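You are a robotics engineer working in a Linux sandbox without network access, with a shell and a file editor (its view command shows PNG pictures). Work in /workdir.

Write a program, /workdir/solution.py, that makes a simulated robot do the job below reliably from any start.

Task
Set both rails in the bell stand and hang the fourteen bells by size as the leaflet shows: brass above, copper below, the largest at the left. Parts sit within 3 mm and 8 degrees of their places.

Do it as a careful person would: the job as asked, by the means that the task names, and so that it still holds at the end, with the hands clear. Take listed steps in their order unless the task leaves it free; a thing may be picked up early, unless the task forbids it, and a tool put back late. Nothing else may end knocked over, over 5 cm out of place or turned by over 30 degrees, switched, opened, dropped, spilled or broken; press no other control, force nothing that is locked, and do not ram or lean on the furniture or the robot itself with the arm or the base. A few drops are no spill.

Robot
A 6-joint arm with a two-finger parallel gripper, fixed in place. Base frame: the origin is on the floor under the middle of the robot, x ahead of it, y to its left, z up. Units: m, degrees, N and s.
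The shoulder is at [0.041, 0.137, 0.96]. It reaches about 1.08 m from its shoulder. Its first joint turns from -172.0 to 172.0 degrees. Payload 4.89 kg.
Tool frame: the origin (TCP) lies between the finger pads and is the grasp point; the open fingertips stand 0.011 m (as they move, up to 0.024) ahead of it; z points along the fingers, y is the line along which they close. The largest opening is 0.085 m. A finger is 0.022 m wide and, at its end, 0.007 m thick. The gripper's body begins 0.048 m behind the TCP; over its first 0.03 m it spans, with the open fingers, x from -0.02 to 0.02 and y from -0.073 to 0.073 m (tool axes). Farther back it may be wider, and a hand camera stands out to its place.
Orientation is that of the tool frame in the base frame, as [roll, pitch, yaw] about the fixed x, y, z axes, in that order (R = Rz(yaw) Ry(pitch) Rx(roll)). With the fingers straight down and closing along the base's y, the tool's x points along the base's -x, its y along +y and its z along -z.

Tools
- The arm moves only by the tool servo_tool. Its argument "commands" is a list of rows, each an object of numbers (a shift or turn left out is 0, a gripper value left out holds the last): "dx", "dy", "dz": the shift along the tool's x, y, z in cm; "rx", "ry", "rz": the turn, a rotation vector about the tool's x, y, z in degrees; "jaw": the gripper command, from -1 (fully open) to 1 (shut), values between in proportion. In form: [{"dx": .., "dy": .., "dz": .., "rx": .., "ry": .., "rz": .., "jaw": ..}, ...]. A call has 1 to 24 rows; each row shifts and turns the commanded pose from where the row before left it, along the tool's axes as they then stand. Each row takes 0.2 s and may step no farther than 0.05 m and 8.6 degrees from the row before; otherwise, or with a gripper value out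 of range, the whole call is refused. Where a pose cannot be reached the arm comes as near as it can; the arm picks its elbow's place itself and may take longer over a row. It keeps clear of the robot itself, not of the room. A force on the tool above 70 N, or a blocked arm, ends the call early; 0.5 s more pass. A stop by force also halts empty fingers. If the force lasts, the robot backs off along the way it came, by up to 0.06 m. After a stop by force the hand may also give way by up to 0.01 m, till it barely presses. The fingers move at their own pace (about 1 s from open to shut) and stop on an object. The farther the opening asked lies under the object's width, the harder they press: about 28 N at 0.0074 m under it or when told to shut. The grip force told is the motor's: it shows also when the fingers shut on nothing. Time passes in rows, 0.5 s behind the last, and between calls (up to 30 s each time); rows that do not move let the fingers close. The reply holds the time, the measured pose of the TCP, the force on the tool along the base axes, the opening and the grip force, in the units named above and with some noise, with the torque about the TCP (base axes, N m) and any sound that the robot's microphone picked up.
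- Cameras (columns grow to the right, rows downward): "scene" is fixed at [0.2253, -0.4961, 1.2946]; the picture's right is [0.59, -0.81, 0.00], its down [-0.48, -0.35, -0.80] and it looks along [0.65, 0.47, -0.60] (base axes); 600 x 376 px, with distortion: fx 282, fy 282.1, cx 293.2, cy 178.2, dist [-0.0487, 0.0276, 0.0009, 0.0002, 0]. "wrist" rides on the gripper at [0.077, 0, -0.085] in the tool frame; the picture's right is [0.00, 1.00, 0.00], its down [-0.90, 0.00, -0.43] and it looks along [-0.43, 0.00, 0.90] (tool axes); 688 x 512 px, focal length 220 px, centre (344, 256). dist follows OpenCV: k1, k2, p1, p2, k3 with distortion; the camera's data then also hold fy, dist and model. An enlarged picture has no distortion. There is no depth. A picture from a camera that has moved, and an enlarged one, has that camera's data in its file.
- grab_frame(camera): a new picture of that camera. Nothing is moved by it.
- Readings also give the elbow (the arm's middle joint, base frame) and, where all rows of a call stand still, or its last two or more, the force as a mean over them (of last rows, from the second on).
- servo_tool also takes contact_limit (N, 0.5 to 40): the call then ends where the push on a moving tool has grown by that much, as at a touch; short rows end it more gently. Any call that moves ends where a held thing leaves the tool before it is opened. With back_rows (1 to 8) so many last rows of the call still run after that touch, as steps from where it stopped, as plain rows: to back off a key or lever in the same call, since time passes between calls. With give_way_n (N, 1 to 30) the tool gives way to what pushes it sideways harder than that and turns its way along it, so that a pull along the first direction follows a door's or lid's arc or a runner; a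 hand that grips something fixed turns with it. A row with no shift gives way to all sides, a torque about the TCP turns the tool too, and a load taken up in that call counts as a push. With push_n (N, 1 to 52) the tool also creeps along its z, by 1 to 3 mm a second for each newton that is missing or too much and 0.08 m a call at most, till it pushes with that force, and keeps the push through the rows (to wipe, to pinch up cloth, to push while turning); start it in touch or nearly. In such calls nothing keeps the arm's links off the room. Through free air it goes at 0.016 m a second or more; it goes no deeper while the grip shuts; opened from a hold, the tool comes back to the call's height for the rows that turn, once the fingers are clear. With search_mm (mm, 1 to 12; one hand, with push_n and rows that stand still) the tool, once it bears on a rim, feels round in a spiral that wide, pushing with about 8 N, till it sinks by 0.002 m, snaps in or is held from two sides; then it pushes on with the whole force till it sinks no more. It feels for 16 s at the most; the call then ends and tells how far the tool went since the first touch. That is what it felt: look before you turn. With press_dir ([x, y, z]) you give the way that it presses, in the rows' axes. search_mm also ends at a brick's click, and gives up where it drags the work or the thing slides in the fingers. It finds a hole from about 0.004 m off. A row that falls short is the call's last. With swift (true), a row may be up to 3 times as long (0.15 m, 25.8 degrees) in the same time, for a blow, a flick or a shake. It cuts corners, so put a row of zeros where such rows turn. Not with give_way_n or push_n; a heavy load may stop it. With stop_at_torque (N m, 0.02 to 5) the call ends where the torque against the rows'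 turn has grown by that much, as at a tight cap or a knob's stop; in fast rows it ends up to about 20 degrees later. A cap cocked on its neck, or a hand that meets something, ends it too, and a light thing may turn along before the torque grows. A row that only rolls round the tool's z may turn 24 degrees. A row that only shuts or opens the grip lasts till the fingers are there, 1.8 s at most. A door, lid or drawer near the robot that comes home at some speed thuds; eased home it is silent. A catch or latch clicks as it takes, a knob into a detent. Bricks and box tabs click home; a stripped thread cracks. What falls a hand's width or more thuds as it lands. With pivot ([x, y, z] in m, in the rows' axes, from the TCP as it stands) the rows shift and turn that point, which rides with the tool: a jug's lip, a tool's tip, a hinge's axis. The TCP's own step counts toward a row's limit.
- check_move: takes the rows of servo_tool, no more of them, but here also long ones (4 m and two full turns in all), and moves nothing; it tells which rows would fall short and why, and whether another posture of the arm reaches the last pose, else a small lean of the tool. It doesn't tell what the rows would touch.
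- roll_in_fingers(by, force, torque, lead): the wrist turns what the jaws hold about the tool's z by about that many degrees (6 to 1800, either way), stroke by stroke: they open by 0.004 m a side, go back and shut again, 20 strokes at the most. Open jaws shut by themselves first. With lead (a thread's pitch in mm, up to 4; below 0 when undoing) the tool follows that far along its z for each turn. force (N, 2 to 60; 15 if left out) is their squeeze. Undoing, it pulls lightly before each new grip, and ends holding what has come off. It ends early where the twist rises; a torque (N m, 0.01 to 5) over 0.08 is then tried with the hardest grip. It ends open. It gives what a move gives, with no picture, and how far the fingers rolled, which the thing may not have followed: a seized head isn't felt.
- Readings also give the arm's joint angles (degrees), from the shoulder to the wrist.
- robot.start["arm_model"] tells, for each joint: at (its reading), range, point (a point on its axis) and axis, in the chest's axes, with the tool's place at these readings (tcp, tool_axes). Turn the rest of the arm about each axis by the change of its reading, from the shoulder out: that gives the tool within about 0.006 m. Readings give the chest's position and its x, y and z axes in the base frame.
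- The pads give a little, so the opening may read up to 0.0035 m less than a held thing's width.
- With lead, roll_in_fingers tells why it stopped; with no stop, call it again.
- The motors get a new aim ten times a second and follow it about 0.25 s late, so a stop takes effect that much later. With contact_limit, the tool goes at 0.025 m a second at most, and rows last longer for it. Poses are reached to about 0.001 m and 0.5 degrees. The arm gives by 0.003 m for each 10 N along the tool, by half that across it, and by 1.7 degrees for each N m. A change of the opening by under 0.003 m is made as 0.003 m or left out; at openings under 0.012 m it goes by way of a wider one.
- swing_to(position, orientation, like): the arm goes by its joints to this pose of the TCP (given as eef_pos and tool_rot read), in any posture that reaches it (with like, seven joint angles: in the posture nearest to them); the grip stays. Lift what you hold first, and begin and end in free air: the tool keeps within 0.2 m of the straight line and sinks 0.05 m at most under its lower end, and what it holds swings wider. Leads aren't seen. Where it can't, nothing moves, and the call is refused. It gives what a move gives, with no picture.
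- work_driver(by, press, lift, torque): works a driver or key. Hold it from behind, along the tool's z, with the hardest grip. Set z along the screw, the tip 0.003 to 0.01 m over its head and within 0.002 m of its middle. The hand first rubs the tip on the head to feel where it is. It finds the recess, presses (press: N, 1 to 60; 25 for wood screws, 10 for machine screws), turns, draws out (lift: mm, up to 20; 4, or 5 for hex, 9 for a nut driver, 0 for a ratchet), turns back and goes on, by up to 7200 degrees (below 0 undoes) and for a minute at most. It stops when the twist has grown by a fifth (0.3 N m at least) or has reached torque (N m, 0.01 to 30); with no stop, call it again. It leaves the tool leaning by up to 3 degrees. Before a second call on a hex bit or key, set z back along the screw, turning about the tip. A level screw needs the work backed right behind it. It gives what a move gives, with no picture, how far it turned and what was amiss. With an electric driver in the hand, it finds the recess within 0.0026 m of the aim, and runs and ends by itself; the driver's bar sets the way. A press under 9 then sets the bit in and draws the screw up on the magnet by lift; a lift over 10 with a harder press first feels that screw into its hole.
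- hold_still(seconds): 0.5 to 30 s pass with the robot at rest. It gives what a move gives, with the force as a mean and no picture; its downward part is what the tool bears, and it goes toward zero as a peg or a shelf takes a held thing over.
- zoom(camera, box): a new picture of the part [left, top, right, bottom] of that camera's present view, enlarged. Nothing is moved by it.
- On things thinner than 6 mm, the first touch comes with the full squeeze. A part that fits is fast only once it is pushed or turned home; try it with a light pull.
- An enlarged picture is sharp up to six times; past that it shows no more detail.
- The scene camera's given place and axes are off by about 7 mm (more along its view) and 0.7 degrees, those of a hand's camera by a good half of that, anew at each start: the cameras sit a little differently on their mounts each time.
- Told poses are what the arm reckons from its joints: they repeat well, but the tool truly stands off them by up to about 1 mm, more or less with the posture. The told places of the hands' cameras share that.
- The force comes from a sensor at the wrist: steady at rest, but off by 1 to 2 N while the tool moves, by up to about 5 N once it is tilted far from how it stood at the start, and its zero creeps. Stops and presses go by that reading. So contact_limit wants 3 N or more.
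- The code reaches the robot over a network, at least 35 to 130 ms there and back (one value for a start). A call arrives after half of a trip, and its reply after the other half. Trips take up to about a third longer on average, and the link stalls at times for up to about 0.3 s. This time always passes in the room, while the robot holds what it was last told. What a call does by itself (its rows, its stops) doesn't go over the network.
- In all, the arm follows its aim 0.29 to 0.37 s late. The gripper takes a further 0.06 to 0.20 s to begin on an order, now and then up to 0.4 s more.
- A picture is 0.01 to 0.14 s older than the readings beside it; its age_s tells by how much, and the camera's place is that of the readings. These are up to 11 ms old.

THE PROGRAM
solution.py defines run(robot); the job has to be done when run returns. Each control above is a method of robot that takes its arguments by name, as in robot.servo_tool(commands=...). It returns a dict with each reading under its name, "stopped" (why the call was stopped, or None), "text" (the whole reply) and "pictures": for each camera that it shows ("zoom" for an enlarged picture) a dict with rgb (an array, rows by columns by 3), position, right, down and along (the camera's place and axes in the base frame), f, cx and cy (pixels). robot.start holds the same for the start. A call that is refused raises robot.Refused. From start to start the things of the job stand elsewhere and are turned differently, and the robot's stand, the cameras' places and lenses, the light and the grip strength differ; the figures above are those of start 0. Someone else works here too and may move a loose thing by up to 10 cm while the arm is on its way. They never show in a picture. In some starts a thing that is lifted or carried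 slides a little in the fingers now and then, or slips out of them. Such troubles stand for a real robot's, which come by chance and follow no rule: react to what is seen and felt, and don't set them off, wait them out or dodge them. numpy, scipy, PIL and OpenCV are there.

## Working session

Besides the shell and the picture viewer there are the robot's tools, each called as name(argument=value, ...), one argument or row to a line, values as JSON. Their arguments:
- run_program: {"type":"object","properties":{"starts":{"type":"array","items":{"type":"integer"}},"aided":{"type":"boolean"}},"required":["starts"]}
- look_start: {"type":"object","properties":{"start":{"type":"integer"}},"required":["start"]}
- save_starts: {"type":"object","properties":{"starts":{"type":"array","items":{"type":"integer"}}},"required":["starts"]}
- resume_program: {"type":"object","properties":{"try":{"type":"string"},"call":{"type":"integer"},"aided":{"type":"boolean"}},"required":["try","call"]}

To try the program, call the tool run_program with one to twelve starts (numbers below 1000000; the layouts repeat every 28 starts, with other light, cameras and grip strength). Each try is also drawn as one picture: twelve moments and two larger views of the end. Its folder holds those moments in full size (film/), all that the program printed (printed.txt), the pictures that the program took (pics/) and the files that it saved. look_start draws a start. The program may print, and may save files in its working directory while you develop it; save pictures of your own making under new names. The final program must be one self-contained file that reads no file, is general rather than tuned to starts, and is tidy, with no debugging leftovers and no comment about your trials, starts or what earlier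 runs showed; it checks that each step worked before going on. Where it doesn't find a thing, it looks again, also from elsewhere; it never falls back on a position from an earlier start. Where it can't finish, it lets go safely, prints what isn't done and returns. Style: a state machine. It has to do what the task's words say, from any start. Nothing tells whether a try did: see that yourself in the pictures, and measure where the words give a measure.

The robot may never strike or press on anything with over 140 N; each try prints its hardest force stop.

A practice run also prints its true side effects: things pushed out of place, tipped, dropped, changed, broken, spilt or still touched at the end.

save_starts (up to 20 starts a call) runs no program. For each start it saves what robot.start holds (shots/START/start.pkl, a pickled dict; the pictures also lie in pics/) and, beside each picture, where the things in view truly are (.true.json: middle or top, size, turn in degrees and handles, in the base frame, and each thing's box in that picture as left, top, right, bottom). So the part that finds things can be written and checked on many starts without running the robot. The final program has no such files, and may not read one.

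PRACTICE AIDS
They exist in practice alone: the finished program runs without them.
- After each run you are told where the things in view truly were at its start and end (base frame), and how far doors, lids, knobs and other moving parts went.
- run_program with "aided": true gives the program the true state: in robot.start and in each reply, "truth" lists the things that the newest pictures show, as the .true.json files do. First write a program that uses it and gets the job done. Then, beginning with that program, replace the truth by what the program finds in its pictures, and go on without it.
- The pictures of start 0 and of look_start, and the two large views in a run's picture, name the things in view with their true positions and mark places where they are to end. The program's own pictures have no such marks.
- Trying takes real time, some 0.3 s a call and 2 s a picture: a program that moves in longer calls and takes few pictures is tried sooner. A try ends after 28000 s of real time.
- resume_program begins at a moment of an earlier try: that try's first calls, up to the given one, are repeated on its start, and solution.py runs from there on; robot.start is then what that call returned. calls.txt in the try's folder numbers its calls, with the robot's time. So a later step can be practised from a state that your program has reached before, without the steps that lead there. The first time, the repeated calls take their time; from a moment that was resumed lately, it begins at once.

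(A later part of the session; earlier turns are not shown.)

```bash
        arm.move(shifted(tool, (-20 if in_hand is None else -1) * MM * EZ), stride=2.5 * MM, touch=4)
        self.let_go()
        pose = self.poses[self.part]
        self.world.forget(self.part)
        if isinstance(self.part, Bell):
            self.world.identify(self.part, pose)
        return State.CHOOSE

    def check(self):
        if isinstance(self.part, Rail):
            good = self.check_rail(self.place, self.part)
        else:
            target = apply(self.poses[self.part], 0.4 * self.part.middle)
            good = self.check_bells([self.part], self.world.look(target, 0.075, 0.19, Workplace.PAIR, self.part))
        if good:
            self.filled.add(self.place)
        return State.CHOOSE

    def check_rail(self, seat, rail):
        """Measures a rail against the stand in the same pictures."""
        shots = self.world.look(self.poses[rail][:3, 3], 0.17, 0.26, ((-40, 25), (0, 15), (40, 25)))
        fit = polish(rail, self.poses[rail], shots, FREE)
        stand = align(STAND, self.poses[STAND], shots, leeway(2, 0.3), (3, 1.5))
        if fit.support < SURE:
            self.world.forget(rail)
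            return False
        self.poses[rail] = self.poses[STAND] @ inverse(stand.pose) @ fit.pose
        return seat.holds(self.poses[rail], self.poses)

    def check_bells(self, bells, shots):
        """Measures hung bells against their rails in the same pictures."""
        good = True
        for bell in bells:
            hook = HOOKS[bell]
            rail = hook.seat.occupant(self.poses)
            seen = align(rail, self.poses[rail], shots, leeway(1.5, (0.2, 2, 0.2)), (3, 2, 1.2)).pose
            shift = apply(seen, Rail.HOOKS[bell.rank, 1]) - apply(self.poses[rail], Rail.HOOKS[bell.rank, 1])
            fit = polish(bell, shifted(self.poses[bell], shift), shots, leeway(6, (3, 3, 20)))
            self.poses[bell] = shifted(fit.pose, -shift)
            if fit.support < LIKELY:
                self.world.forget(bell)
            if bell not in self.poses or not hook.holds(self.poses[bell], self.poses):
                self.filled.discard(hook)
                good = False
        return good

    def review(self):
        return State.DONE

    def finish(self):
        undone = [place.name for place in self.places if place not in self.filled]
        print("Not done: " + ", ".join(undone) if undone else "Both rails are set and all fourteen bells hang.")


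def run(robot):
    Job(robot).run()
EOF
cat > dev/rec.py <<'EOF'


# ---- development recorder
import pickle as _pk, time as _t, traceback as _tb, sys as _sys
np.set_printoptions(suppress=True,linewidth=200,precision=4,legacy='1.25')
_LOG=open('log.txt','w'); _MF=open('meta.pkl','wb'); _T0=_t.time()
def log(*a): _LOG.write(' '.join(map(str,a))+'\n'); _LOG.flush()
def _d(a,b):
    d=difference(a,b); return '[%.1f %.1f %.1f | %.1f %.1f %.1f]'%(*(d[:3]*1000),*np.degrees(d[3:]))
def _p(P): return '(%.4f %.4f %.4f | %.0f %.0f %.0f)'%(*P[:3,3],*Rotation.from_matrix(P[:3,:3]).as_euler('xyz',degrees=True))
_ALL=[STAND,LEAFLET,RAIL_TRAY,*BELL_TRAYS,*RAILS,*BELLS]
class _Rec:
    def __init__(s,r): s.r=r; s.start=r.start; s.Refused=r.Refused; s.last=r.start; s.tag=''; s.n=0; s.truth=r.start.get('truth'); s.job=None
    def __getattr__(s,name):
        def f(**kw):
            out=getattr(s.r,name)(**kw); s.n+=1
            if out.get('truth'): s.truth=out['truth']
            if 'eef_pos' in out:
                s.last=out
                if out['stopped'] or out.get('heard'): log('   [call',s.n,'t',out['time'],str(out['stopped'])[:110],out.get('heard',''),out['eef_pos'],out['force'],out['gripper_width'],']')
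            for p in out['pictures'].values():
                j=s.job; _pk.dump(dict(pic={k:v for k,v in p.items() if k!='rgb'},tag=s.tag,call=s.n,truth=out.get('truth'),he=difference(j.arm.mount_error,np.eye(4)),poses={_ALL.index(k):v for k,v in j.poses.items()},in_hand=j.in_hand,part=j.part and _ALL.index(j.part),last={k:s.last[k] for k in('eef_pos','tool_rot','gripper_width','grip_force','time','joint angles','elbow')}),_MF); _MF.flush()
            return out
        return f
def _true(part,pose):
    if not _R.truth: return ''
    if isinstance(part,Bell): c=apply(pose,[0,0,(0.0106-part.drop)/2]); T=[t for t in _R.truth if t['name'].startswith(part.metal) and abs(t['size'][0]-part.size-0.0005)<0.002]
    elif isinstance(part,Rail): c=apply(pose,[-0.0175,0,0]); T=[t for t in _R.truth if t['name']=='hook rail']
    else: return ''
    if not T: return ''
    t=min(T,key=lambda t:np.linalg.norm(t['centre']-c))
    return 'ERR %s yaw %.0f tilt %.0f/%d'%(((c-t['centre'])*1000).round(1),wrapped(bearing(pose[:3,1])-t['yaw'],180),angle_between(pose[:3,2],EZ),t['tilt'])
def _wrap(cls,name,after):
    old=getattr(cls,name)
    def new(self,*a,**k):
        r=old(self,*a,**k); after(self,r,*a,**k); return r
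    setattr(cls,name,new)
for _s in State:
    if _s is not State.DONE:
        def _mk(old,s):
            def new(self):
                _R.tag=s.name
                if s is not State.CHOOSE: log(s.name,self.part and self.part.name,'call',_R.n,'t',_R.last['time'],'real',round(_t.time()-_T0),'cpu',round(_t.process_time()))
                return old(self)
            return new
        setattr(Job,_s.name.lower(),_mk(getattr(Job,_s.name.lower()),_s))
_align,_polish,_best_fit=align,polish,best_fit
def align(part,pose,*a,**k):
    f=_align(part,pose,*a,**k); who=_sys._getframe(1).f_code.co_name
    if who in('confirm','in_hand','check_rail','check_bells','find_stand','refresh'): log('   ',who,_R.n,part.name,'sup %.2f'%f.support,_d(f.pose,pose),_true(part,f.pose))
    return f
def polish(part,pose,*a,**k):
    f=_polish(part,pose,*a,**k); who=_sys._getframe(1).f_code.co_name
    if who!='find_rails' or f.support>0.38: log('    polish',who,_R.n,part.name,'sup %.2f'%f.support,_p(f.pose),_true(part,f.pose))
    return f
_wrap(Workplace,'survey',lambda s,r:[log('    found',p.name,_p(P),_true(p,P)) for p,P in s.poses.items()])
_wrap(Workplace,'search',lambda s,r,p:log('    searched',p.name,r and _p(s.poses[p])))
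_wrap(Job,'check',lambda s,r:log('    checked',s.part.name,s.place in s.filled,s.part in s.poses and _d(facing(s.poses[s.part],s.place.pose(s.poses)),s.place.pose(s.poses))))
_wrap(Job,'lift',lambda s,r,*a:log('    grasp cost %.1f final %s w %.1f/%.1f'%(s.grasp.cost,s.grasp.final,s.arm.opening*1000,s.grasp.width*1000),_p(s.grasp.pose@frame(fingertip(s.grasp.width)*EZ,FINGERS_DOWN))))
_wrap(Room,'route',lambda s,r,a,b,h:r is None and log('    no route',_p(a),_p(b),s.gap(a,h),s.gap(b,h)))
def run(robot):
    global _R
    _R=_Rec(robot); _R.job=Job(_R)
    try: _R.job.run()
    except Exception: log(_tb.format_exc()); print('EXC',_tb.format_exc()[-600:])
    log('END',[p.name for p in _R.job.places if p not in _R.job.filled],'calls',_R.n,'real',round(_t.time()-_T0),'cpu',round(_t.process_time()))
EOF
cat > dev/build.sh <<'EOF'
#!/bin/sh
# dev/build.sh [final | extra dev files]
cd /workdir
if [ "$1" = final ]; then cat src/[0-9]*.py > solution.py; else cat src/[0-9]*.py dev/rec.py "$@" > solution.py; fi
python -m py_compile solution.py && wc -l solution.py; rm -rf __pycache__
EOF
chmod +x dev/build.sh; dev/build.sh
python - <<'EOF'
p='/workdir/dev/lib.py'; s=open(p).read()
s=s.replace("m=pickle.load(open(d+'/meta.pkl','rb'));","m=_load_all(d+'/meta.pkl');")
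s+='''
def _load_all(p):
    f=open(p,'rb'); o=[]
    while True:
        try: o.append(pickle.load(f))
        except EOFError: return o[0] if isinstance(o[0],list) else o
ALL=[STAND,LEAFLET,RAIL_TRAY,*BELL_TRAYS,*RAILS,*BELLS]
np.set_printoptions(legacy='1.25')
def poses_of(x): return {ALL[k]:v for k,v in x['poses'].items()}
def shot_of(x,dist=0.33):
    y=with_rgb(x); s=mk(y,x['he'],dist); s.rgb=y['pic']['rgb']; s.set_screens(poses_of(x)); return s
'''
open(p,'w').write(s)
EOF
python - <<'EOF'
exec(open('/workdir/dev/lib.py').read())
# offline planner smoke test
for s in (0,4,25):
    st=pickle.load(open(f'/workdir/shots/{s}/start.pkl','rb')); L=Linkage(st); th=truth(s); t=[t for t in th if t['name']=='bell stand'][0]
    S=frame([*t['centre'][:2],0.74],turn(EZ,t['yaw']+90)); poses={STAND:S,RAIL_TRAY:S@frame([-0.185,0,0]),BELL_TRAYS[0]:S@frame([-0.1,0.355,0]),BELL_TRAYS[1]:S@frame([-0.1,-0.355,0]),LEAFLET:shifted(S,[0.16,0.38,0])}
    for r,t in zip(RAILS,[t for t in th if t['name']=='hook rail']): poses[r]=frame(t['centre'],turn(EZ,t['yaw']+90))@frame([0.0175,0,0])
    poses.update(dict(true_bells(th))); cur=frame([0.55,0,1.1],tool_axes(0,20))
    for part,place in list(zip(RAILS,SEATS.values()))+list(HOOKS.items()):
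        if part not in poses: continue
        t0=time.time(); pl=Planner(L,poses,part,place); g=next(pl.grasps([]),None); t1=time.time()
        if g is None: print(s,part.name,'none'); continue
        w=g.final and pl.way_to_place(inverse(g.pose),g.width+0.008); tool=poses[part]@g.pose
        r=w and pl.room.route(shifted(tool,0.035*EZ),w[0],Hand(g.width,part,inverse(g.pose)))
        print(s,part.name,round(g.cost,1),bool(w),(g.pose@frame(fingertip(g.width)*EZ))[:3,3],Rotation.from_matrix(g.pose[:3,:3]@FINGERS_DOWN).as_euler('yxz',degrees=True).round(),r and len(r),r and round(max(p[2,3] for p in r),3),round(t1-t0,1),round(time.time()-t1,1))
        poses[part]=place.pose(poses)
EOF
```

```text
1731 solution.py
0 a rail 0.0 True [ 0.      0.0278 -0.007 ] [ 0.  0. 90.] 2 0.891 0.0 0.0
0 a rail 0.0 True [ 0.      0.0278 -0.007 ] [ 0.  0. 90.] 2 0.991 0.0 0.0
0 brass bell 1 0.0 True [ 0.0037  0.     -0.0088] [-22.   0.  -0.] 2 0.955 0.1 0.0
0 brass bell 2 0.0 True [ 0.0037  0.     -0.0088] [-22.   0.  -0.] 1 0.955 0.1 0.0
0 brass bell 3 0.0 True [ 0.0037  0.     -0.0088] [-22.   0.  -0.] 3 0.955 0.1 0.1
0 brass bell 4 0.0 True [ 0.0037  0.     -0.0088] [-22.   0.  -0.] 2 0.955 0.1 0.0
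0 brass bell 5 0.0 True [ 0.0037  0.     -0.0088] [-22.   0.  -0.] 2 0.955 0.1 0.0
0 brass bell 6 0.0 True [ 0.0037  0.     -0.0088] [-22.   0.  -0.] 3 0.955 0.1 0.0
0 brass bell 7 0.0 True [ 0.0037  0.     -0.0088] [-22.   0.  -0.] 3 0.955 0.1 0.0
0 copper bell 1 0.7 True [ 0.0026  0.     -0.006 ] [-22.   0.  -0.] 4 0.857 0.1 0.1
0 copper bell 2 0.7 True [ 0.0026  0.     -0.006 ] [-22.   0.  -0.] 1 0.857 0.1 0.0
0 copper bell 3 0.0 True [ 0.0037  0.     -0.0088] [-22.   0.  -0.] 1 0.855 0.1 0.0
0 copper bell 4 0.0 True [ 0.0037  0.     -0.0088] [-22.   0.  -0.] 3 0.855 0.1 0.0
0 copper bell 5 0.0 True [ 0.0037  0.     -0.0088] [-22.   0.  -0.] 3 0.855 0.1 0.0
0 copper bell 6 0.0 True [ 0.0037  0.     -0.0088] [-22.   0.  -0.] 1 0.855 0.1 0.0
4 a rail 0.0 True [ 0.      0.0278 -0.007 ] [ 0.  0. 90.] 2 0.891 0.0 0.0
4 a rail 3.0 True [-0.0226  0.0278 -0.0142] [-20.   0.  -0.] 2 0.978 0.1 0.0
4 brass bell 1 0.0 True [ 0.0037  0.     -0.0088] [-22.   0.  -0.] 3 0.955 0.0 0.0
4 brass bell 2 0.0 True [ 0.0037  0.     -0.0088] [-22.   0.  -0.] 2 0.955 0.0 0.0
4 brass bell 3 0.4 True [ 0.0054  0.     -0.0073] [-33.   0.  -0.] 5 0.954 0.0 0.1
4 brass bell 4 0.0 True [ 0.0037  0.     -0.0088] [-22.   0.  -0.] 2 0.955 0.0 0.0
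4 brass bell 5 0.0 True [ 0.0037  0.     -0.0088] [-22.   0.  -0.] 2 0.955 0.0 0.0
4 brass bell 6 0.0 True [-0.0037  0.     -0.0088] [-22.   0. 180.] 4 0.955 0.0 0.1
4 brass bell 7 0.0 True [ 0.0037  0.     -0.0088] [-22.   0.  -0.] 1 0.955 0.0 0.0
4 copper bell 1 0.7 True [ 0.0026  0.     -0.006 ] [-22.   0.  -0.] 5 0.877 0.0 0.2
4 copper bell 2 0.7 True [ 0.0026  0.     -0.006 ] [-22.   0.  -0.] 1 0.857 0.0 0.0
4 copper bell 3 0.0 True [ 0.0037  0.     -0.0088] [-22.   0.  -0.] 1 0.855 0.0 0.0
4 copper bell 4 0.0 True [-0.0037  0.     -0.0088] [-22.   0. 180.] 1 0.855 0.0 0.0
4 copper bell 5 2.1 True [ 0.0013  0.0018 -0.0065] [-11.  15.  -0.] 3 0.857 0.0 0.0
4 copper bell 6 0.0 True [ 0.0037  0.     -0.0088] [-22.   0.  -0.] 1 0.855 0.0 0.0
25 a rail 0.0 True [ 0.      0.0278 -0.007 ] [ 0.  0. 90.] 2 0.891 0.0 0.0
25 a rail 3.0 True [-0.0226  0.0278 -0.0142] [-20.   0.  -0.] 2 0.978 0.1 0.0
25 brass bell 1 0.0 True [ 0.0037  0.     -0.0088] [-22.   0.  -0.] 2 0.955 0.0 0.0
25 brass bell 2 0.0 True [ 0.0037  0.     -0.0088] [-22.   0.  -0.] 2 0.955 0.0 0.0
25 brass bell 3 4.8 False [-0.0016 -0.0061 -0.0378] [ -45.    0. -105.] False False 0.1 0.0
25 brass bell 4 0.0 True [ 0.0037  0.     -0.0088] [-22.   0.  -0.] 2 0.955 0.0 0.0
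25 brass bell 5 0.0 True [-0.0037  0.     -0.0088] [-22.   0. 180.] 3 0.955 0.0 0.0
25 brass bell 6 0.0 True [ 0.0037  0.     -0.0088] [-22.   0.  -0.] 3 0.955 0.0 0.0
25 brass bell 7 0.0 True [ 0.0037  0.     -0.0088] [-22.   0.  -0.] 1 0.955 0.0 0.0
25 copper bell 1 0.7 True [ 0.0026  0.     -0.006 ] [-22.   0.  -0.] 4 0.877 0.0 0.1
25 copper bell 2 0.7 True [ 0.0026  0.     -0.006 ] [-22.   0.  -0.] 1 0.857 0.0 0.0
25 copper bell 3 0.0 True [ 0.0037  0.     -0.0088] [-22.   0.  -0.] 1 0.855 0.0 0.0
25 copper bell 4 0.0 True [-0.0037  0.     -0.0088] [-22.   0. 180.] 3 0.855 0.0 0.0
25 copper bell 5 0.0 True [ 0.0037  0.     -0.0088] [-22.   0.  -0.] 3 0.855 0.0 0.0
25 copper bell 6 0.0 True [ 0.0037  0.     -0.0088] [-22.   0.  -0.] 1 0.855 0.0 0.0
```

```bash
cd /workdir; ls; ls src dev runs; wc -l src/*.py dev/rec.py; cat dev/build.sh
```

```text
dev
pics
runs
shots
solution.py
src
start0
tab.py
dev:
ba.py
ba2.py
base.py
build.sh
cal009.pkl
ev.py
exp1.py
exp2.py
exp3.py
exp4.py
exparm.py
geo.py
he_009_start18.pkl
he_009_start21.pkl
he_009_start23.pkl
he_009_start25.pkl
he_009_start6.pkl
he_009_start9.pkl
lib.py
mont.py
rec.py
t1.py
t10.py
t11.py
t12.py
t13.py
t14.py
t15.py
t16.py
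t2.py
t3.py
t4.py
t5.py
t6.py
t7.py
t8.py
t9.py
truth.py
vw.py

runs:
002_start1
004_start0
005_start0
006_start0
007_start0
007_start1
007_start2
007_start3
008_start0
008_start1
008_start13
008_start14
008_start3
008_start7
009_start18
009_start21
009_start23
009_start25
009_start6
009_start9

src:
10_geometry.py
20_parts.py
30_vision.py
35_finding.py
40_arm.py
50_planning.py
60_job.py
  163 src/10_geometry.py
  276 src/20_parts.py
  226 src/30_vision.py
   96 src/35_finding.py
  165 src/40_arm.py
  219 src/50_planning.py
  520 src/60_job.py
   66 dev/rec.py
 1731 total
#!/bin/sh
# dev/build.sh [final | extra dev files]
cd /workdir
if [ "$1" = final ]; then cat src/[0-9]*.py > solution.py; else cat src/[0-9]*.py dev/rec.py "$@" > solution.py; fi
python -m py_compile solution.py && wc -l solution.py; rm -rf __pycache__
```

```bash
cd /workdir; cat src/10_geometry.py src/20_parts.py
```

```text
import itertools
from collections import Counter
from dataclasses import dataclass
from enum import Enum, auto
from functools import cached_property, lru_cache

import cv2
import numpy as np
from scipy import ndimage
from scipy.optimize import linear_sum_assignment
from scipy.spatial.transform import Rotation

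MM = 0.001
EX, EY, EZ = np.eye(3)


# ------------------------------------------------------------------ geometry

def unit(v):
    return v / (np.linalg.norm(v, axis=-1, keepdims=True) + 1e-12)


def turn(axis, degrees):
    return cv2.Rodrigues(np.radians(degrees) * np.asarray(axis, float))[0]


def frame(position=(0, 0, 0), axes=None):
    pose = np.eye(4)
    pose[:3, 3] = position
    if axes is not None:
        pose[:3, :3] = axes
    return pose


def inverse(pose):
    return frame(-pose[:3, :3].T @ pose[:3, 3], pose[:3, :3].T)


def apply(pose, points):
    return np.asarray(points, float) @ pose[:3, :3].T + pose[:3, 3]


def shifted(pose, by):
    """The pose moved along the base axes."""
    return frame(by) @ pose


def nudged(pose, step):
    """The pose moved by step[:3] and turned about its origin by step[3:] (base axes)."""
    return frame(pose[:3, 3] + step[:3], cv2.Rodrigues(step[3:])[0] @ pose[:3, :3])


def difference(pose, other):
    """The step that nudges other into pose."""
    spin = Rotation.from_matrix(pose[:3, :3] @ other[:3, :3].T).as_rotvec()
    return np.r_[pose[:3, 3] - other[:3, 3], spin]


def apart(pose, other):
    """Distance and angle (degrees) between two poses."""
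    cosine = ((pose[:3, :3] * other[:3, :3]).sum() - 1) / 2
    return np.linalg.norm(pose[:3, 3] - other[:3, 3]), np.degrees(np.arccos(np.clip(cosine, -1, 1)))


def within(pose, other, mm, degrees):
    distance, angle = apart(pose, other)
    return distance <= mm * MM and angle <= degrees


def bearing(v):
    return np.degrees(np.arctan2(v[1], v[0]))


def angle_between(a, b):
    return np.degrees(np.arccos(np.clip(unit(a) @ unit(b), -1, 1)))


def wrapped(degrees, period=360.0):
    return (degrees + period / 2) % period - period / 2


def leeway(shift_mm, turn_degrees):
    """How far a pose may be off: three shifts and three turns."""
    return np.r_[np.broadcast_to(shift_mm, 3) * MM, np.radians(np.broadcast_to(turn_degrees, 3))]


def grid(x, y, z, step):
    """Points at even steps between three pairs of limits, all given in mm."""
    ticks = [np.arange(low, high + 1e-6, by) for (low, high), by in zip((x, y, z), np.broadcast_to(step, 3))]
    return np.stack(np.meshgrid(*ticks, indexing="ij"), axis=-1).reshape(-1, 3) * MM


def around(half, step):
    """A grid that reaches so far to either side of the origin."""
    return grid(*[(-h, h) for h in np.broadcast_to(half, 3)], step)


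def box(x, y, z):
    """Lower and upper corner of a box that is given by three spans in mm."""
    return np.sort(np.array([x, y, z], float), axis=1).T * MM


def box_corners(boxes):
    sides = np.array(list(itertools.product((0, 1), repeat=3)))
    return boxes[:, sides, range(3)].reshape(-1, 3)


def box_edges(corners, axes=(0, 1, 2)):
    lines = []
    for axis in axes:
        for sides in itertools.product((0, 1), repeat=2):
            lines.append([corners[np.insert(sides, axis, end), range(3)] for end in (0, 1)])
    return lines


class Boxes:
    """Boxes in space, from pairs of a pose and the boxes that are square to it."""

    def __init__(self, *groups):
        self.axes = np.array([pose[:3, :3] for pose, boxes in groups for _ in boxes], np.float32).T
        self.half = np.float32(np.concatenate([boxes[:, 1] - boxes[:, 0] for _, boxes in groups]).T[:, None] / 2)
        self.middle = np.float32(np.concatenate(
            [boxes.mean(1) + pose[:3, 3] @ pose[:3, :3] for pose, boxes in groups]).T[:, None])

    def local(self, points):
        """Coordinates by axis, point and box."""
        return np.float32(points) @ self.axes - self.middle

    def gap(self, points):
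        """Distance of each point to the nearest box, below zero inside one."""
        out = abs(self.local(points)) - self.half
        return (np.sqrt((np.maximum(out, 0) ** 2).sum(0)) + np.minimum(out.max(0), 0)).min(1)

    def hide(self, eye, points, grow):
        """Which points the boxes, grown by so much, hide from the eye."""
        start = self.local(eye[None])
        rays = self.local(points) - start
        rays[rays == 0] = 1e-9
        middle, spread = -start / rays, (self.half + grow) / abs(rays)
        enter, leave = (middle - spread).max(0), (middle + spread).min(0)
        return ((enter < leave) & (enter < 1) & (leave > 0)).any(1)


def along_lines(lines, spacing):
    """Evenly spread points on straight lines, and the lines' directions there."""
    lines = np.asarray(lines, float)
    spans = lines[:, 1] - lines[:, 0]
    lengths = np.linalg.norm(spans, axis=1) + 1e-12
    ends = np.cumsum(lengths)
    marks = np.arange(spacing / 2, ends[-1] - 1e-9, spacing)
    which = np.searchsorted(ends, marks)
    short = (ends[which] - marks) / lengths[which]
    return lines[which, 1] - spans[which] * short[:, None], unit(spans[which])


def joined(*outlines):
    return tuple(np.concatenate(part) for part in zip(*outlines))


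def wire_outline(eye, core, directions, radius):
    """Both visible borders of a round wire."""
    across = radius * unit(np.cross(directions, core - eye))
    return np.r_[core + across, core - across], np.r_[directions, directions]


# ------------------------------------------------------------------ the hand

FULL_OPENING = 85 * MM
FINGERS_DOWN = np.diag([-1.0, 1.0, -1.0])


def tool_axes(heading, lean=0.0, cant=0.0):
    """Fingers down, then leaned forward and canted to the left; the camera looks toward heading."""
    return turn(EZ, heading) @ turn(EX, cant) @ turn(EY, -lean) @ FINGERS_DOWN


def fingertip(opening):
    """How far the fingertips stand ahead of the TCP; they swing on links."""
    return np.sqrt((57.15 * MM) ** 2 - (opening / 2 - 4.9 * MM) ** 2) - 32.9 * MM


def hand_boxes(opening):
    """Fingers, links, body, and last the camera, in the tool frame."""
    half, tip = opening / 2 / MM, fingertip(opening) / MM
    boxes = []
    for side in (1, -1):
        boxes += [box((-11, 11), (side * half, side * (half + 7.5)), (tip - 38, tip - 2)),
                  box((-9, 9), (side * half, side * (half + 7.5)), (tip - 10, tip)),
                  box((-8, 8), (side * (half + 2), side * (half + 14)), (tip - 45, tip - 8)),
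                  box((-19, 19), (side * (half + 1), side * (half + 17)), (tip - 64, tip - 40)),
                  box((-13, 13), (side * (half + 2), side * (half + 34)), (tip - 64, tip - 42)),
                  box((-19, 19), (side * 7, side * (half + 18)), (-75, tip - 60)),
                  box((-14, 14), (side * 7, side * (45 + 0.6 * half)), (-60, tip - 58))]
    boxes += [box((-20, 20), (-64 - 0.22 * half, 64 + 0.22 * half), (-100, -50)),
              box((-39, 39), (-43, 43), (-200, -86)),
              box((-56, -30), (-20, 20), (-127, -87)),
              box((30, 100), (-16, 16), (-126, -78))]
    return np.array(boxes)


class Pads:
    """The borders of both finger pads that the wrist camera sees against the room."""

    def __init__(self, opening):
        half, tip = opening / 2 / MM, fingertip(opening) / MM
        lines = np.array([[(-11, half, tip - 24), (-11, half, tip - 4)],
                          [(-7.5, half, tip), (7.5, half, tip)],
                          [(10.2, half + 1, tip - 1.6), (10.2, half + 6.5, tip - 1.6)]]) * MM
        self.edges = along_lines(np.r_[lines, lines * (1, -1, 1)], 0.5 * MM)
        self.solids = hand_boxes(opening)[:-1]

    def outline(self, eye):
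        return self.edges


@dataclass
class Grasp:
    """A tool pose in a part's frame, the part's width there, and the opening to come with."""

    pose: np.ndarray
    width: float
    opening: float
    cost: float
    final: bool = False     # whether the part can go to its place in this grasp


def grasp_at(point, axes, depth, width, slack, cost, final=False):
    """A grasp whose fingertips reach so many mm past the point."""
    pose = frame(point, axes) @ frame((depth * MM - fingertip(width)) * EZ)
    return Grasp(pose, width, min(width + slack * MM, FULL_OPENING), cost, final)


# ------------------------------------------------------------------ the parts

class Part:
    """A thing made of boxes. In its own frame x points to the back and y to the left."""

    def __init__(self, name, solids, edges):
        self.name, self.solids, self.edges = name, np.array(solids), edges
        self.shape = Boxes((np.eye(4), self.solids))
        self.skin = np.r_[along_lines([line for solid in solids for line in box_edges(solid)], 6 * MM)[0],
                          box_corners(self.solids)]

    def unhidden(self, eye, points, directions):
        seen = ~self.shape.hide(eye, points, -0.2 * MM)
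        return points[seen], directions[seen]

    def outline(self, eye):
        """The edge points that can be seen from the eye, with the edges' directions."""
        return self.unhidden(eye, *self.edges)


class Tray(Part):
    """Origin: on the table under the middle."""

    FELT = 6.0

    def __init__(self, name, x, y, rim, height, battens=()):
        solids = [box((-x, x), (-y, y), (0, self.FELT)), *battens]
        for side in (1, -1):
            solids += [box((side * x, side * (x - rim)), (-y, y), (0, height)),
                       box((-x, x), (side * y, side * (y - rim)), (0, height))]
        borders = [box((-x + inset, x - inset), (-y + inset, y - inset), (0, height)) for inset in (0, rim)]
        tops = [line for solid in (*borders, *battens) for line in box_edges(solid, axes=[0, 1])
                if line[0][2] == solid[1, 2]]
        super().__init__(name, solids, along_lines(tops, 8 * MM))
        self.spots = around(((x - 35) // 25 * 25, (y - 35) // 25 * 25, 0), 25) + self.FELT * MM * EZ


class Leaflet(Part):
    """Origin: the middle of the sheet's lower edge. It leans back."""

    def __init__(self):
        half, back, top, steps = 212, 148, 267, 8
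        corners = np.array([(0, half, 1), (back, half, top), (back, -half, top), (0, -half, 1)]) * MM
        solids = [box((back * i / steps - 2, back), (-half, half), (top * i / steps, top * (i + 1) / steps))
                  for i in range(steps)]
        super().__init__("the leaflet", solids, along_lines(np.stack([corners, np.roll(corners, 1, 0)], 1), 8 * MM))


class Stand(Part):
    """Origin: on the table under the middle of the board."""

    BOARD = box((-71, 71), (-219.1, 219.1), (2, 20))
    POSTS = {"brass": (50.4, 211.2), "copper": (-14.6, 111.2)}     # x and top, mm
    SLOT_DEPTH = 26.2

    def __init__(self):
        solids, shafts, crowns = [self.BOARD], [], []
        for (x, top), side in itertools.product(self.POSTS.values(), (1, -1)):
            floor = top - self.SLOT_DEPTH
            inner, end, lip, outer = (side * y for y in (191.3, 205.4, 208.5, 212.4))
            solids.append(box((x - 14.8, x + 14.8), (inner, outer), (20, floor)))
            shafts += box_edges(solids[-1], axes=[2])
            solids.append(box((x - 15.4, x + 15.4), (end, outer), (floor, top - 4.5)))
            solids.append(box((x - 15.4, x + 15.4), (lip, outer), (floor, top)))
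            crowns += [[(x - 15.4, y, top), (x + 15.4, y, top)] for y in (lip, outer)]
            for way in (1, -1):
                wall, rim, face = (x + way * d for d in (8.3, 11.3, 15.4))
                solids.append(box((wall, face), (inner, end), (floor, top - 4.5)))
                solids.append(box((rim, face), (inner, end), (floor, top)))
                crowns += [[(at, inner, top), (at, end, top)] for at in (rim, face)]
                crowns += [[(face, y, floor), (face, y, top)] for y in (inner, outer)]
                crowns += [[(rim, inner, top), (face, inner, top)],
                           [(face, lip, top), (face, outer, top)],
                           [(wall, inner, floor), (wall, inner, top - 4.5)]]
        super().__init__("the stand", solids, joined(
            along_lines(box_edges(self.BOARD), 8 * MM), along_lines(shafts, 6 * MM),
            along_lines(np.array(crowns) * MM, 2 * MM)))

    def seat(self, metal):
        """Where the rail for this metal's bells belongs."""
        x, top = self.POSTS[metal]
        return frame(np.array([x, 0, top - self.SLOT_DEPTH]) * MM + Rail.BAR[1, 2] * EZ)


class Rail(Part):
    """Origin: the middle of the bar. The hooks point to the front."""

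    BAR = box((-7.9, 7.9), (-204.8, 204.8), (-10.9, 10.9))
    HOOK = np.array([(-8, 0, -1.6), (-26.2, 0, -4.3), (-41.2, 0, 3.2)]) * MM       # root, bend, tip
    HOOK_RADIUS = 1.5 * MM
    PITCH = 55.5 * MM
    HOOKS = HOOK + np.arange(3, -4, -1)[:, None, None] * PITCH * EY                # from the left
    middle = np.zeros(3)

    def __init__(self):
        super().__init__("a rail", [self.BAR], joined(along_lines(box_edges(self.BAR, axes=[1]), 12 * MM),
                                                      along_lines(box_edges(self.BAR, axes=[0, 2]), 3 * MM)))
        self.bare = Part("a bar", [self.BAR], along_lines(box_edges(self.BAR * (1, 0.8, 1), axes=[1]), 12 * MM))
        self.look_alikes = [frame(shift * way, turn(EY, roll * way)) for way in (1, -1)
                            for shift, roll in ((self.PITCH * EY, 0), (3 * MM * EX, 0), (3 * MM * EZ, 0), (0 * EX, 10))]
        self.wires = along_lines([hook[i:i + 2] for hook in self.HOOKS for i in (0, 1)], 3 * MM)
        self.skin = np.concatenate([self.skin, self.HOOKS[:, 2] - self.HOOK_RADIUS * EX] +
                                   [self.wires[0] + self.HOOK_RADIUS * way for way in (EY, -EY, EZ, -EZ)])

    @cached_property
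    def grasps(self):
        """Across the bar between two hooks, or across two hooks, which lets the hand lean toward the stand."""
        grasps = []
        for y, flip in itertools.product(np.array([0.5, -0.5]) * self.PITCH, (0, 180)):
            for roll, lean, depth in itertools.product((0, 90, 180, 270), (0, 20, -20), (7, 2)):
                width = 2 * self.BAR[1, 2 if roll % 180 else 0]
                grasps.append(grasp_at(y * EY, turn(EY, roll) @ tool_axes(90 + flip, lean), depth, width, 16,
                                       abs(lean) / 20 + (7 - depth) / 5, final=roll == 0))
            for lean, depth in itertools.product(range(-180, 180, 10), (13, 9, 5)):
                grasps.append(grasp_at((-27 * MM, y, -2 * MM), tool_axes(flip, lean), depth,
                                       self.PITCH + 2 * self.HOOK_RADIUS, 14,
                                       3 + abs(lean - 20) / 40 + (13 - depth) / 2, final=depth > 5 and abs(lean) < 60))
        return grasps

    def outline(self, eye):
        _, bends, tips = self.HOOKS.transpose(1, 0, 2)
        across = unit(np.cross(tips - bends, tips - eye))
        caps = tips + self.HOOK_RADIUS * unit(np.cross(tips - eye, across))
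        return self.unhidden(eye, *joined(self.edges, wire_outline(eye, *self.wires, self.HOOK_RADIUS),
                                          (caps, across)))


class Bell:
    """Origin: the middle of the ring. x goes through the ring, the body hangs along -z."""

    RING, WIRE = 8.9 * MM, 1.7 * MM

    def __init__(self, metal, rank):
        self.metal, self.rank = metal, rank
        self.name = f"{metal} bell {rank + 1}"
        self.size = ((48 if metal == "brass" else 46) - 4 * rank) * MM
        height = 0.95 * self.size
        self.drop = height + 10.5 * MM          # from the ring's middle to the mouth
        self.middle = (0.45 * height - self.drop) * EZ
        if metal == "brass":
            angles = np.radians(np.arange(0, 360, 10))
            section = np.c_[np.cos(angles), np.sin(angles)] * self.size / 2
            profile = [(1.01, 0.0), (0.97, 0.06), (0.5, 0.82), (0.43, 0.93), (0.12, 1.0)]
        else:
            section = np.array([(1, 1), (-1, 1), (-1, -1), (1, -1)]) * (0.7, 1) * self.size / 2
            profile = [(1.015, 0.0), (0.62, 0.91), (0.56, 1.0)]
        levels = np.array([np.c_[section * wide, np.full(len(section), high * height - self.drop)]
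                           for wide, high in profile])
        self.body = levels.reshape(-1, 3)
        core = np.r_[0.55 * section.max(0), 0.42 * height]
        self.solids = np.array([[self.middle - core, self.middle + core]])
        angles = np.radians(np.arange(-60, 241, 12))
        self.ring = self.RING * np.c_[0 * angles, np.cos(angles), np.sin(angles)]
        self.ring_directions = np.c_[0 * angles, -np.sin(angles), np.cos(angles)]
        loops = [low + (high - low) * share for low, high in zip(levels, levels[1:])
                 for share in np.linspace(0, 1, int((high - low)[0, 2] / (6 * MM)) + 1, endpoint=False)]
        lines = np.concatenate([np.stack([loop, np.roll(loop, 1, axis=0)], 1) for loop in (*loops, levels[-1])])
        self.skin = np.r_[along_lines(lines, 5 * MM)[0], self.ring * (1 + self.WIRE / self.RING)]
        self.look_alikes = [frame(self.middle + shift * way * EZ, turn(axis, angle * way)) @ frame(-self.middle)
                            for shift, axis, angle in ((3 * MM, EZ, 0), (0, EZ, 45), (0, EX, 7), (0, EY, 7))
                            for way in (1, -1)]

    @cached_property
    def grasps(self):
        """By the ring's rims, which leaves its hole free; flat on the ring; or round the body."""
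        grasps, across = [], 2 * (self.RING + self.WIRE)
        for flip, lean in itertools.product((0, 180), range(-110, 111, 11)):
            above = 5 * MM * min((lean / 70) ** 2, 1) * EZ
            for cant, (depth, slack) in itertools.product((0, 15, -15, 30, -30), ((10, 13), (7, 13), (5, 9), (3, 7))):
                cost = abs(lean - 22) / 30 + abs(cant) / 15 + ((10 - depth) / 3.5) ** 2
                grasps.append(grasp_at(above, tool_axes(flip, lean, cant), depth, across, slack, cost, final=True))
            for depth in (7, 3):
                grasps.append(grasp_at(above, tool_axes(flip + 90, lean), depth, 2 * self.WIRE, 13,
                                       2 + abs(lean) / 60 + (7 - depth) / 3))
        for heading, lean in itertools.product(range(0, 360, 15), range(-150, 151, 15)):
            axes = tool_axes(heading, lean)
            askew = abs(wrapped(heading, 90)) if self.metal == "copper" else 0
            for depth in (9, 3):
                grasps.append(grasp_at(self.middle, axes, depth, np.ptp(self.body @ axes[:, 1]), 8,
                                       4 + abs(lean) / 60 + askew / 5 + (9 - depth) / 4))
        return grasps

    def body_outline(self, eye):
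        sight = unit(self.middle - eye)
        side = unit(np.cross(sight, (0.3, 0.5, 0.1)))
        rays = self.body - eye
        flat = np.c_[rays @ side, rays @ np.cross(sight, side)] / (rays @ sight)[:, None]
        rim = self.body[cv2.convexHull(np.float32(flat * 1000), returnPoints=False)[:, 0]]
        return along_lines(np.stack([rim, np.roll(rim, -1, axis=0)], axis=1), self.drop / 24)

    def ring_outline(self, eye):
        points, directions = wire_outline(eye, self.ring, self.ring_directions, self.WIRE)
        cores = self.ring - eye
        missed_by = (cores ** 2).sum(1) - (unit(points - eye) @ cores.T) ** 2
        seen = missed_by.min(1) > (0.9 * self.WIRE) ** 2
        return points[seen], directions[seen]

    def outline(self, eye):
        return joined(self.body_outline(eye), self.ring_outline(eye))


METALS = ("brass", "copper")
STAND, LEAFLET = Stand(), Leaflet()
RAILS = [Rail(), Rail()]
BELLS = [Bell(metal, rank) for metal in METALS for rank in range(7)]
BELL_TRAYS = [Tray("a bell tray", 142.5, 97.5, 5, 13.6) for _ in METALS]
RAIL_TRAY = Tray("the rail tray", 66.5, 215, 4, 8.2, [box((-45, 59), (y - 8, y + 8), (6, 18)) for y in (140, -140)])
```

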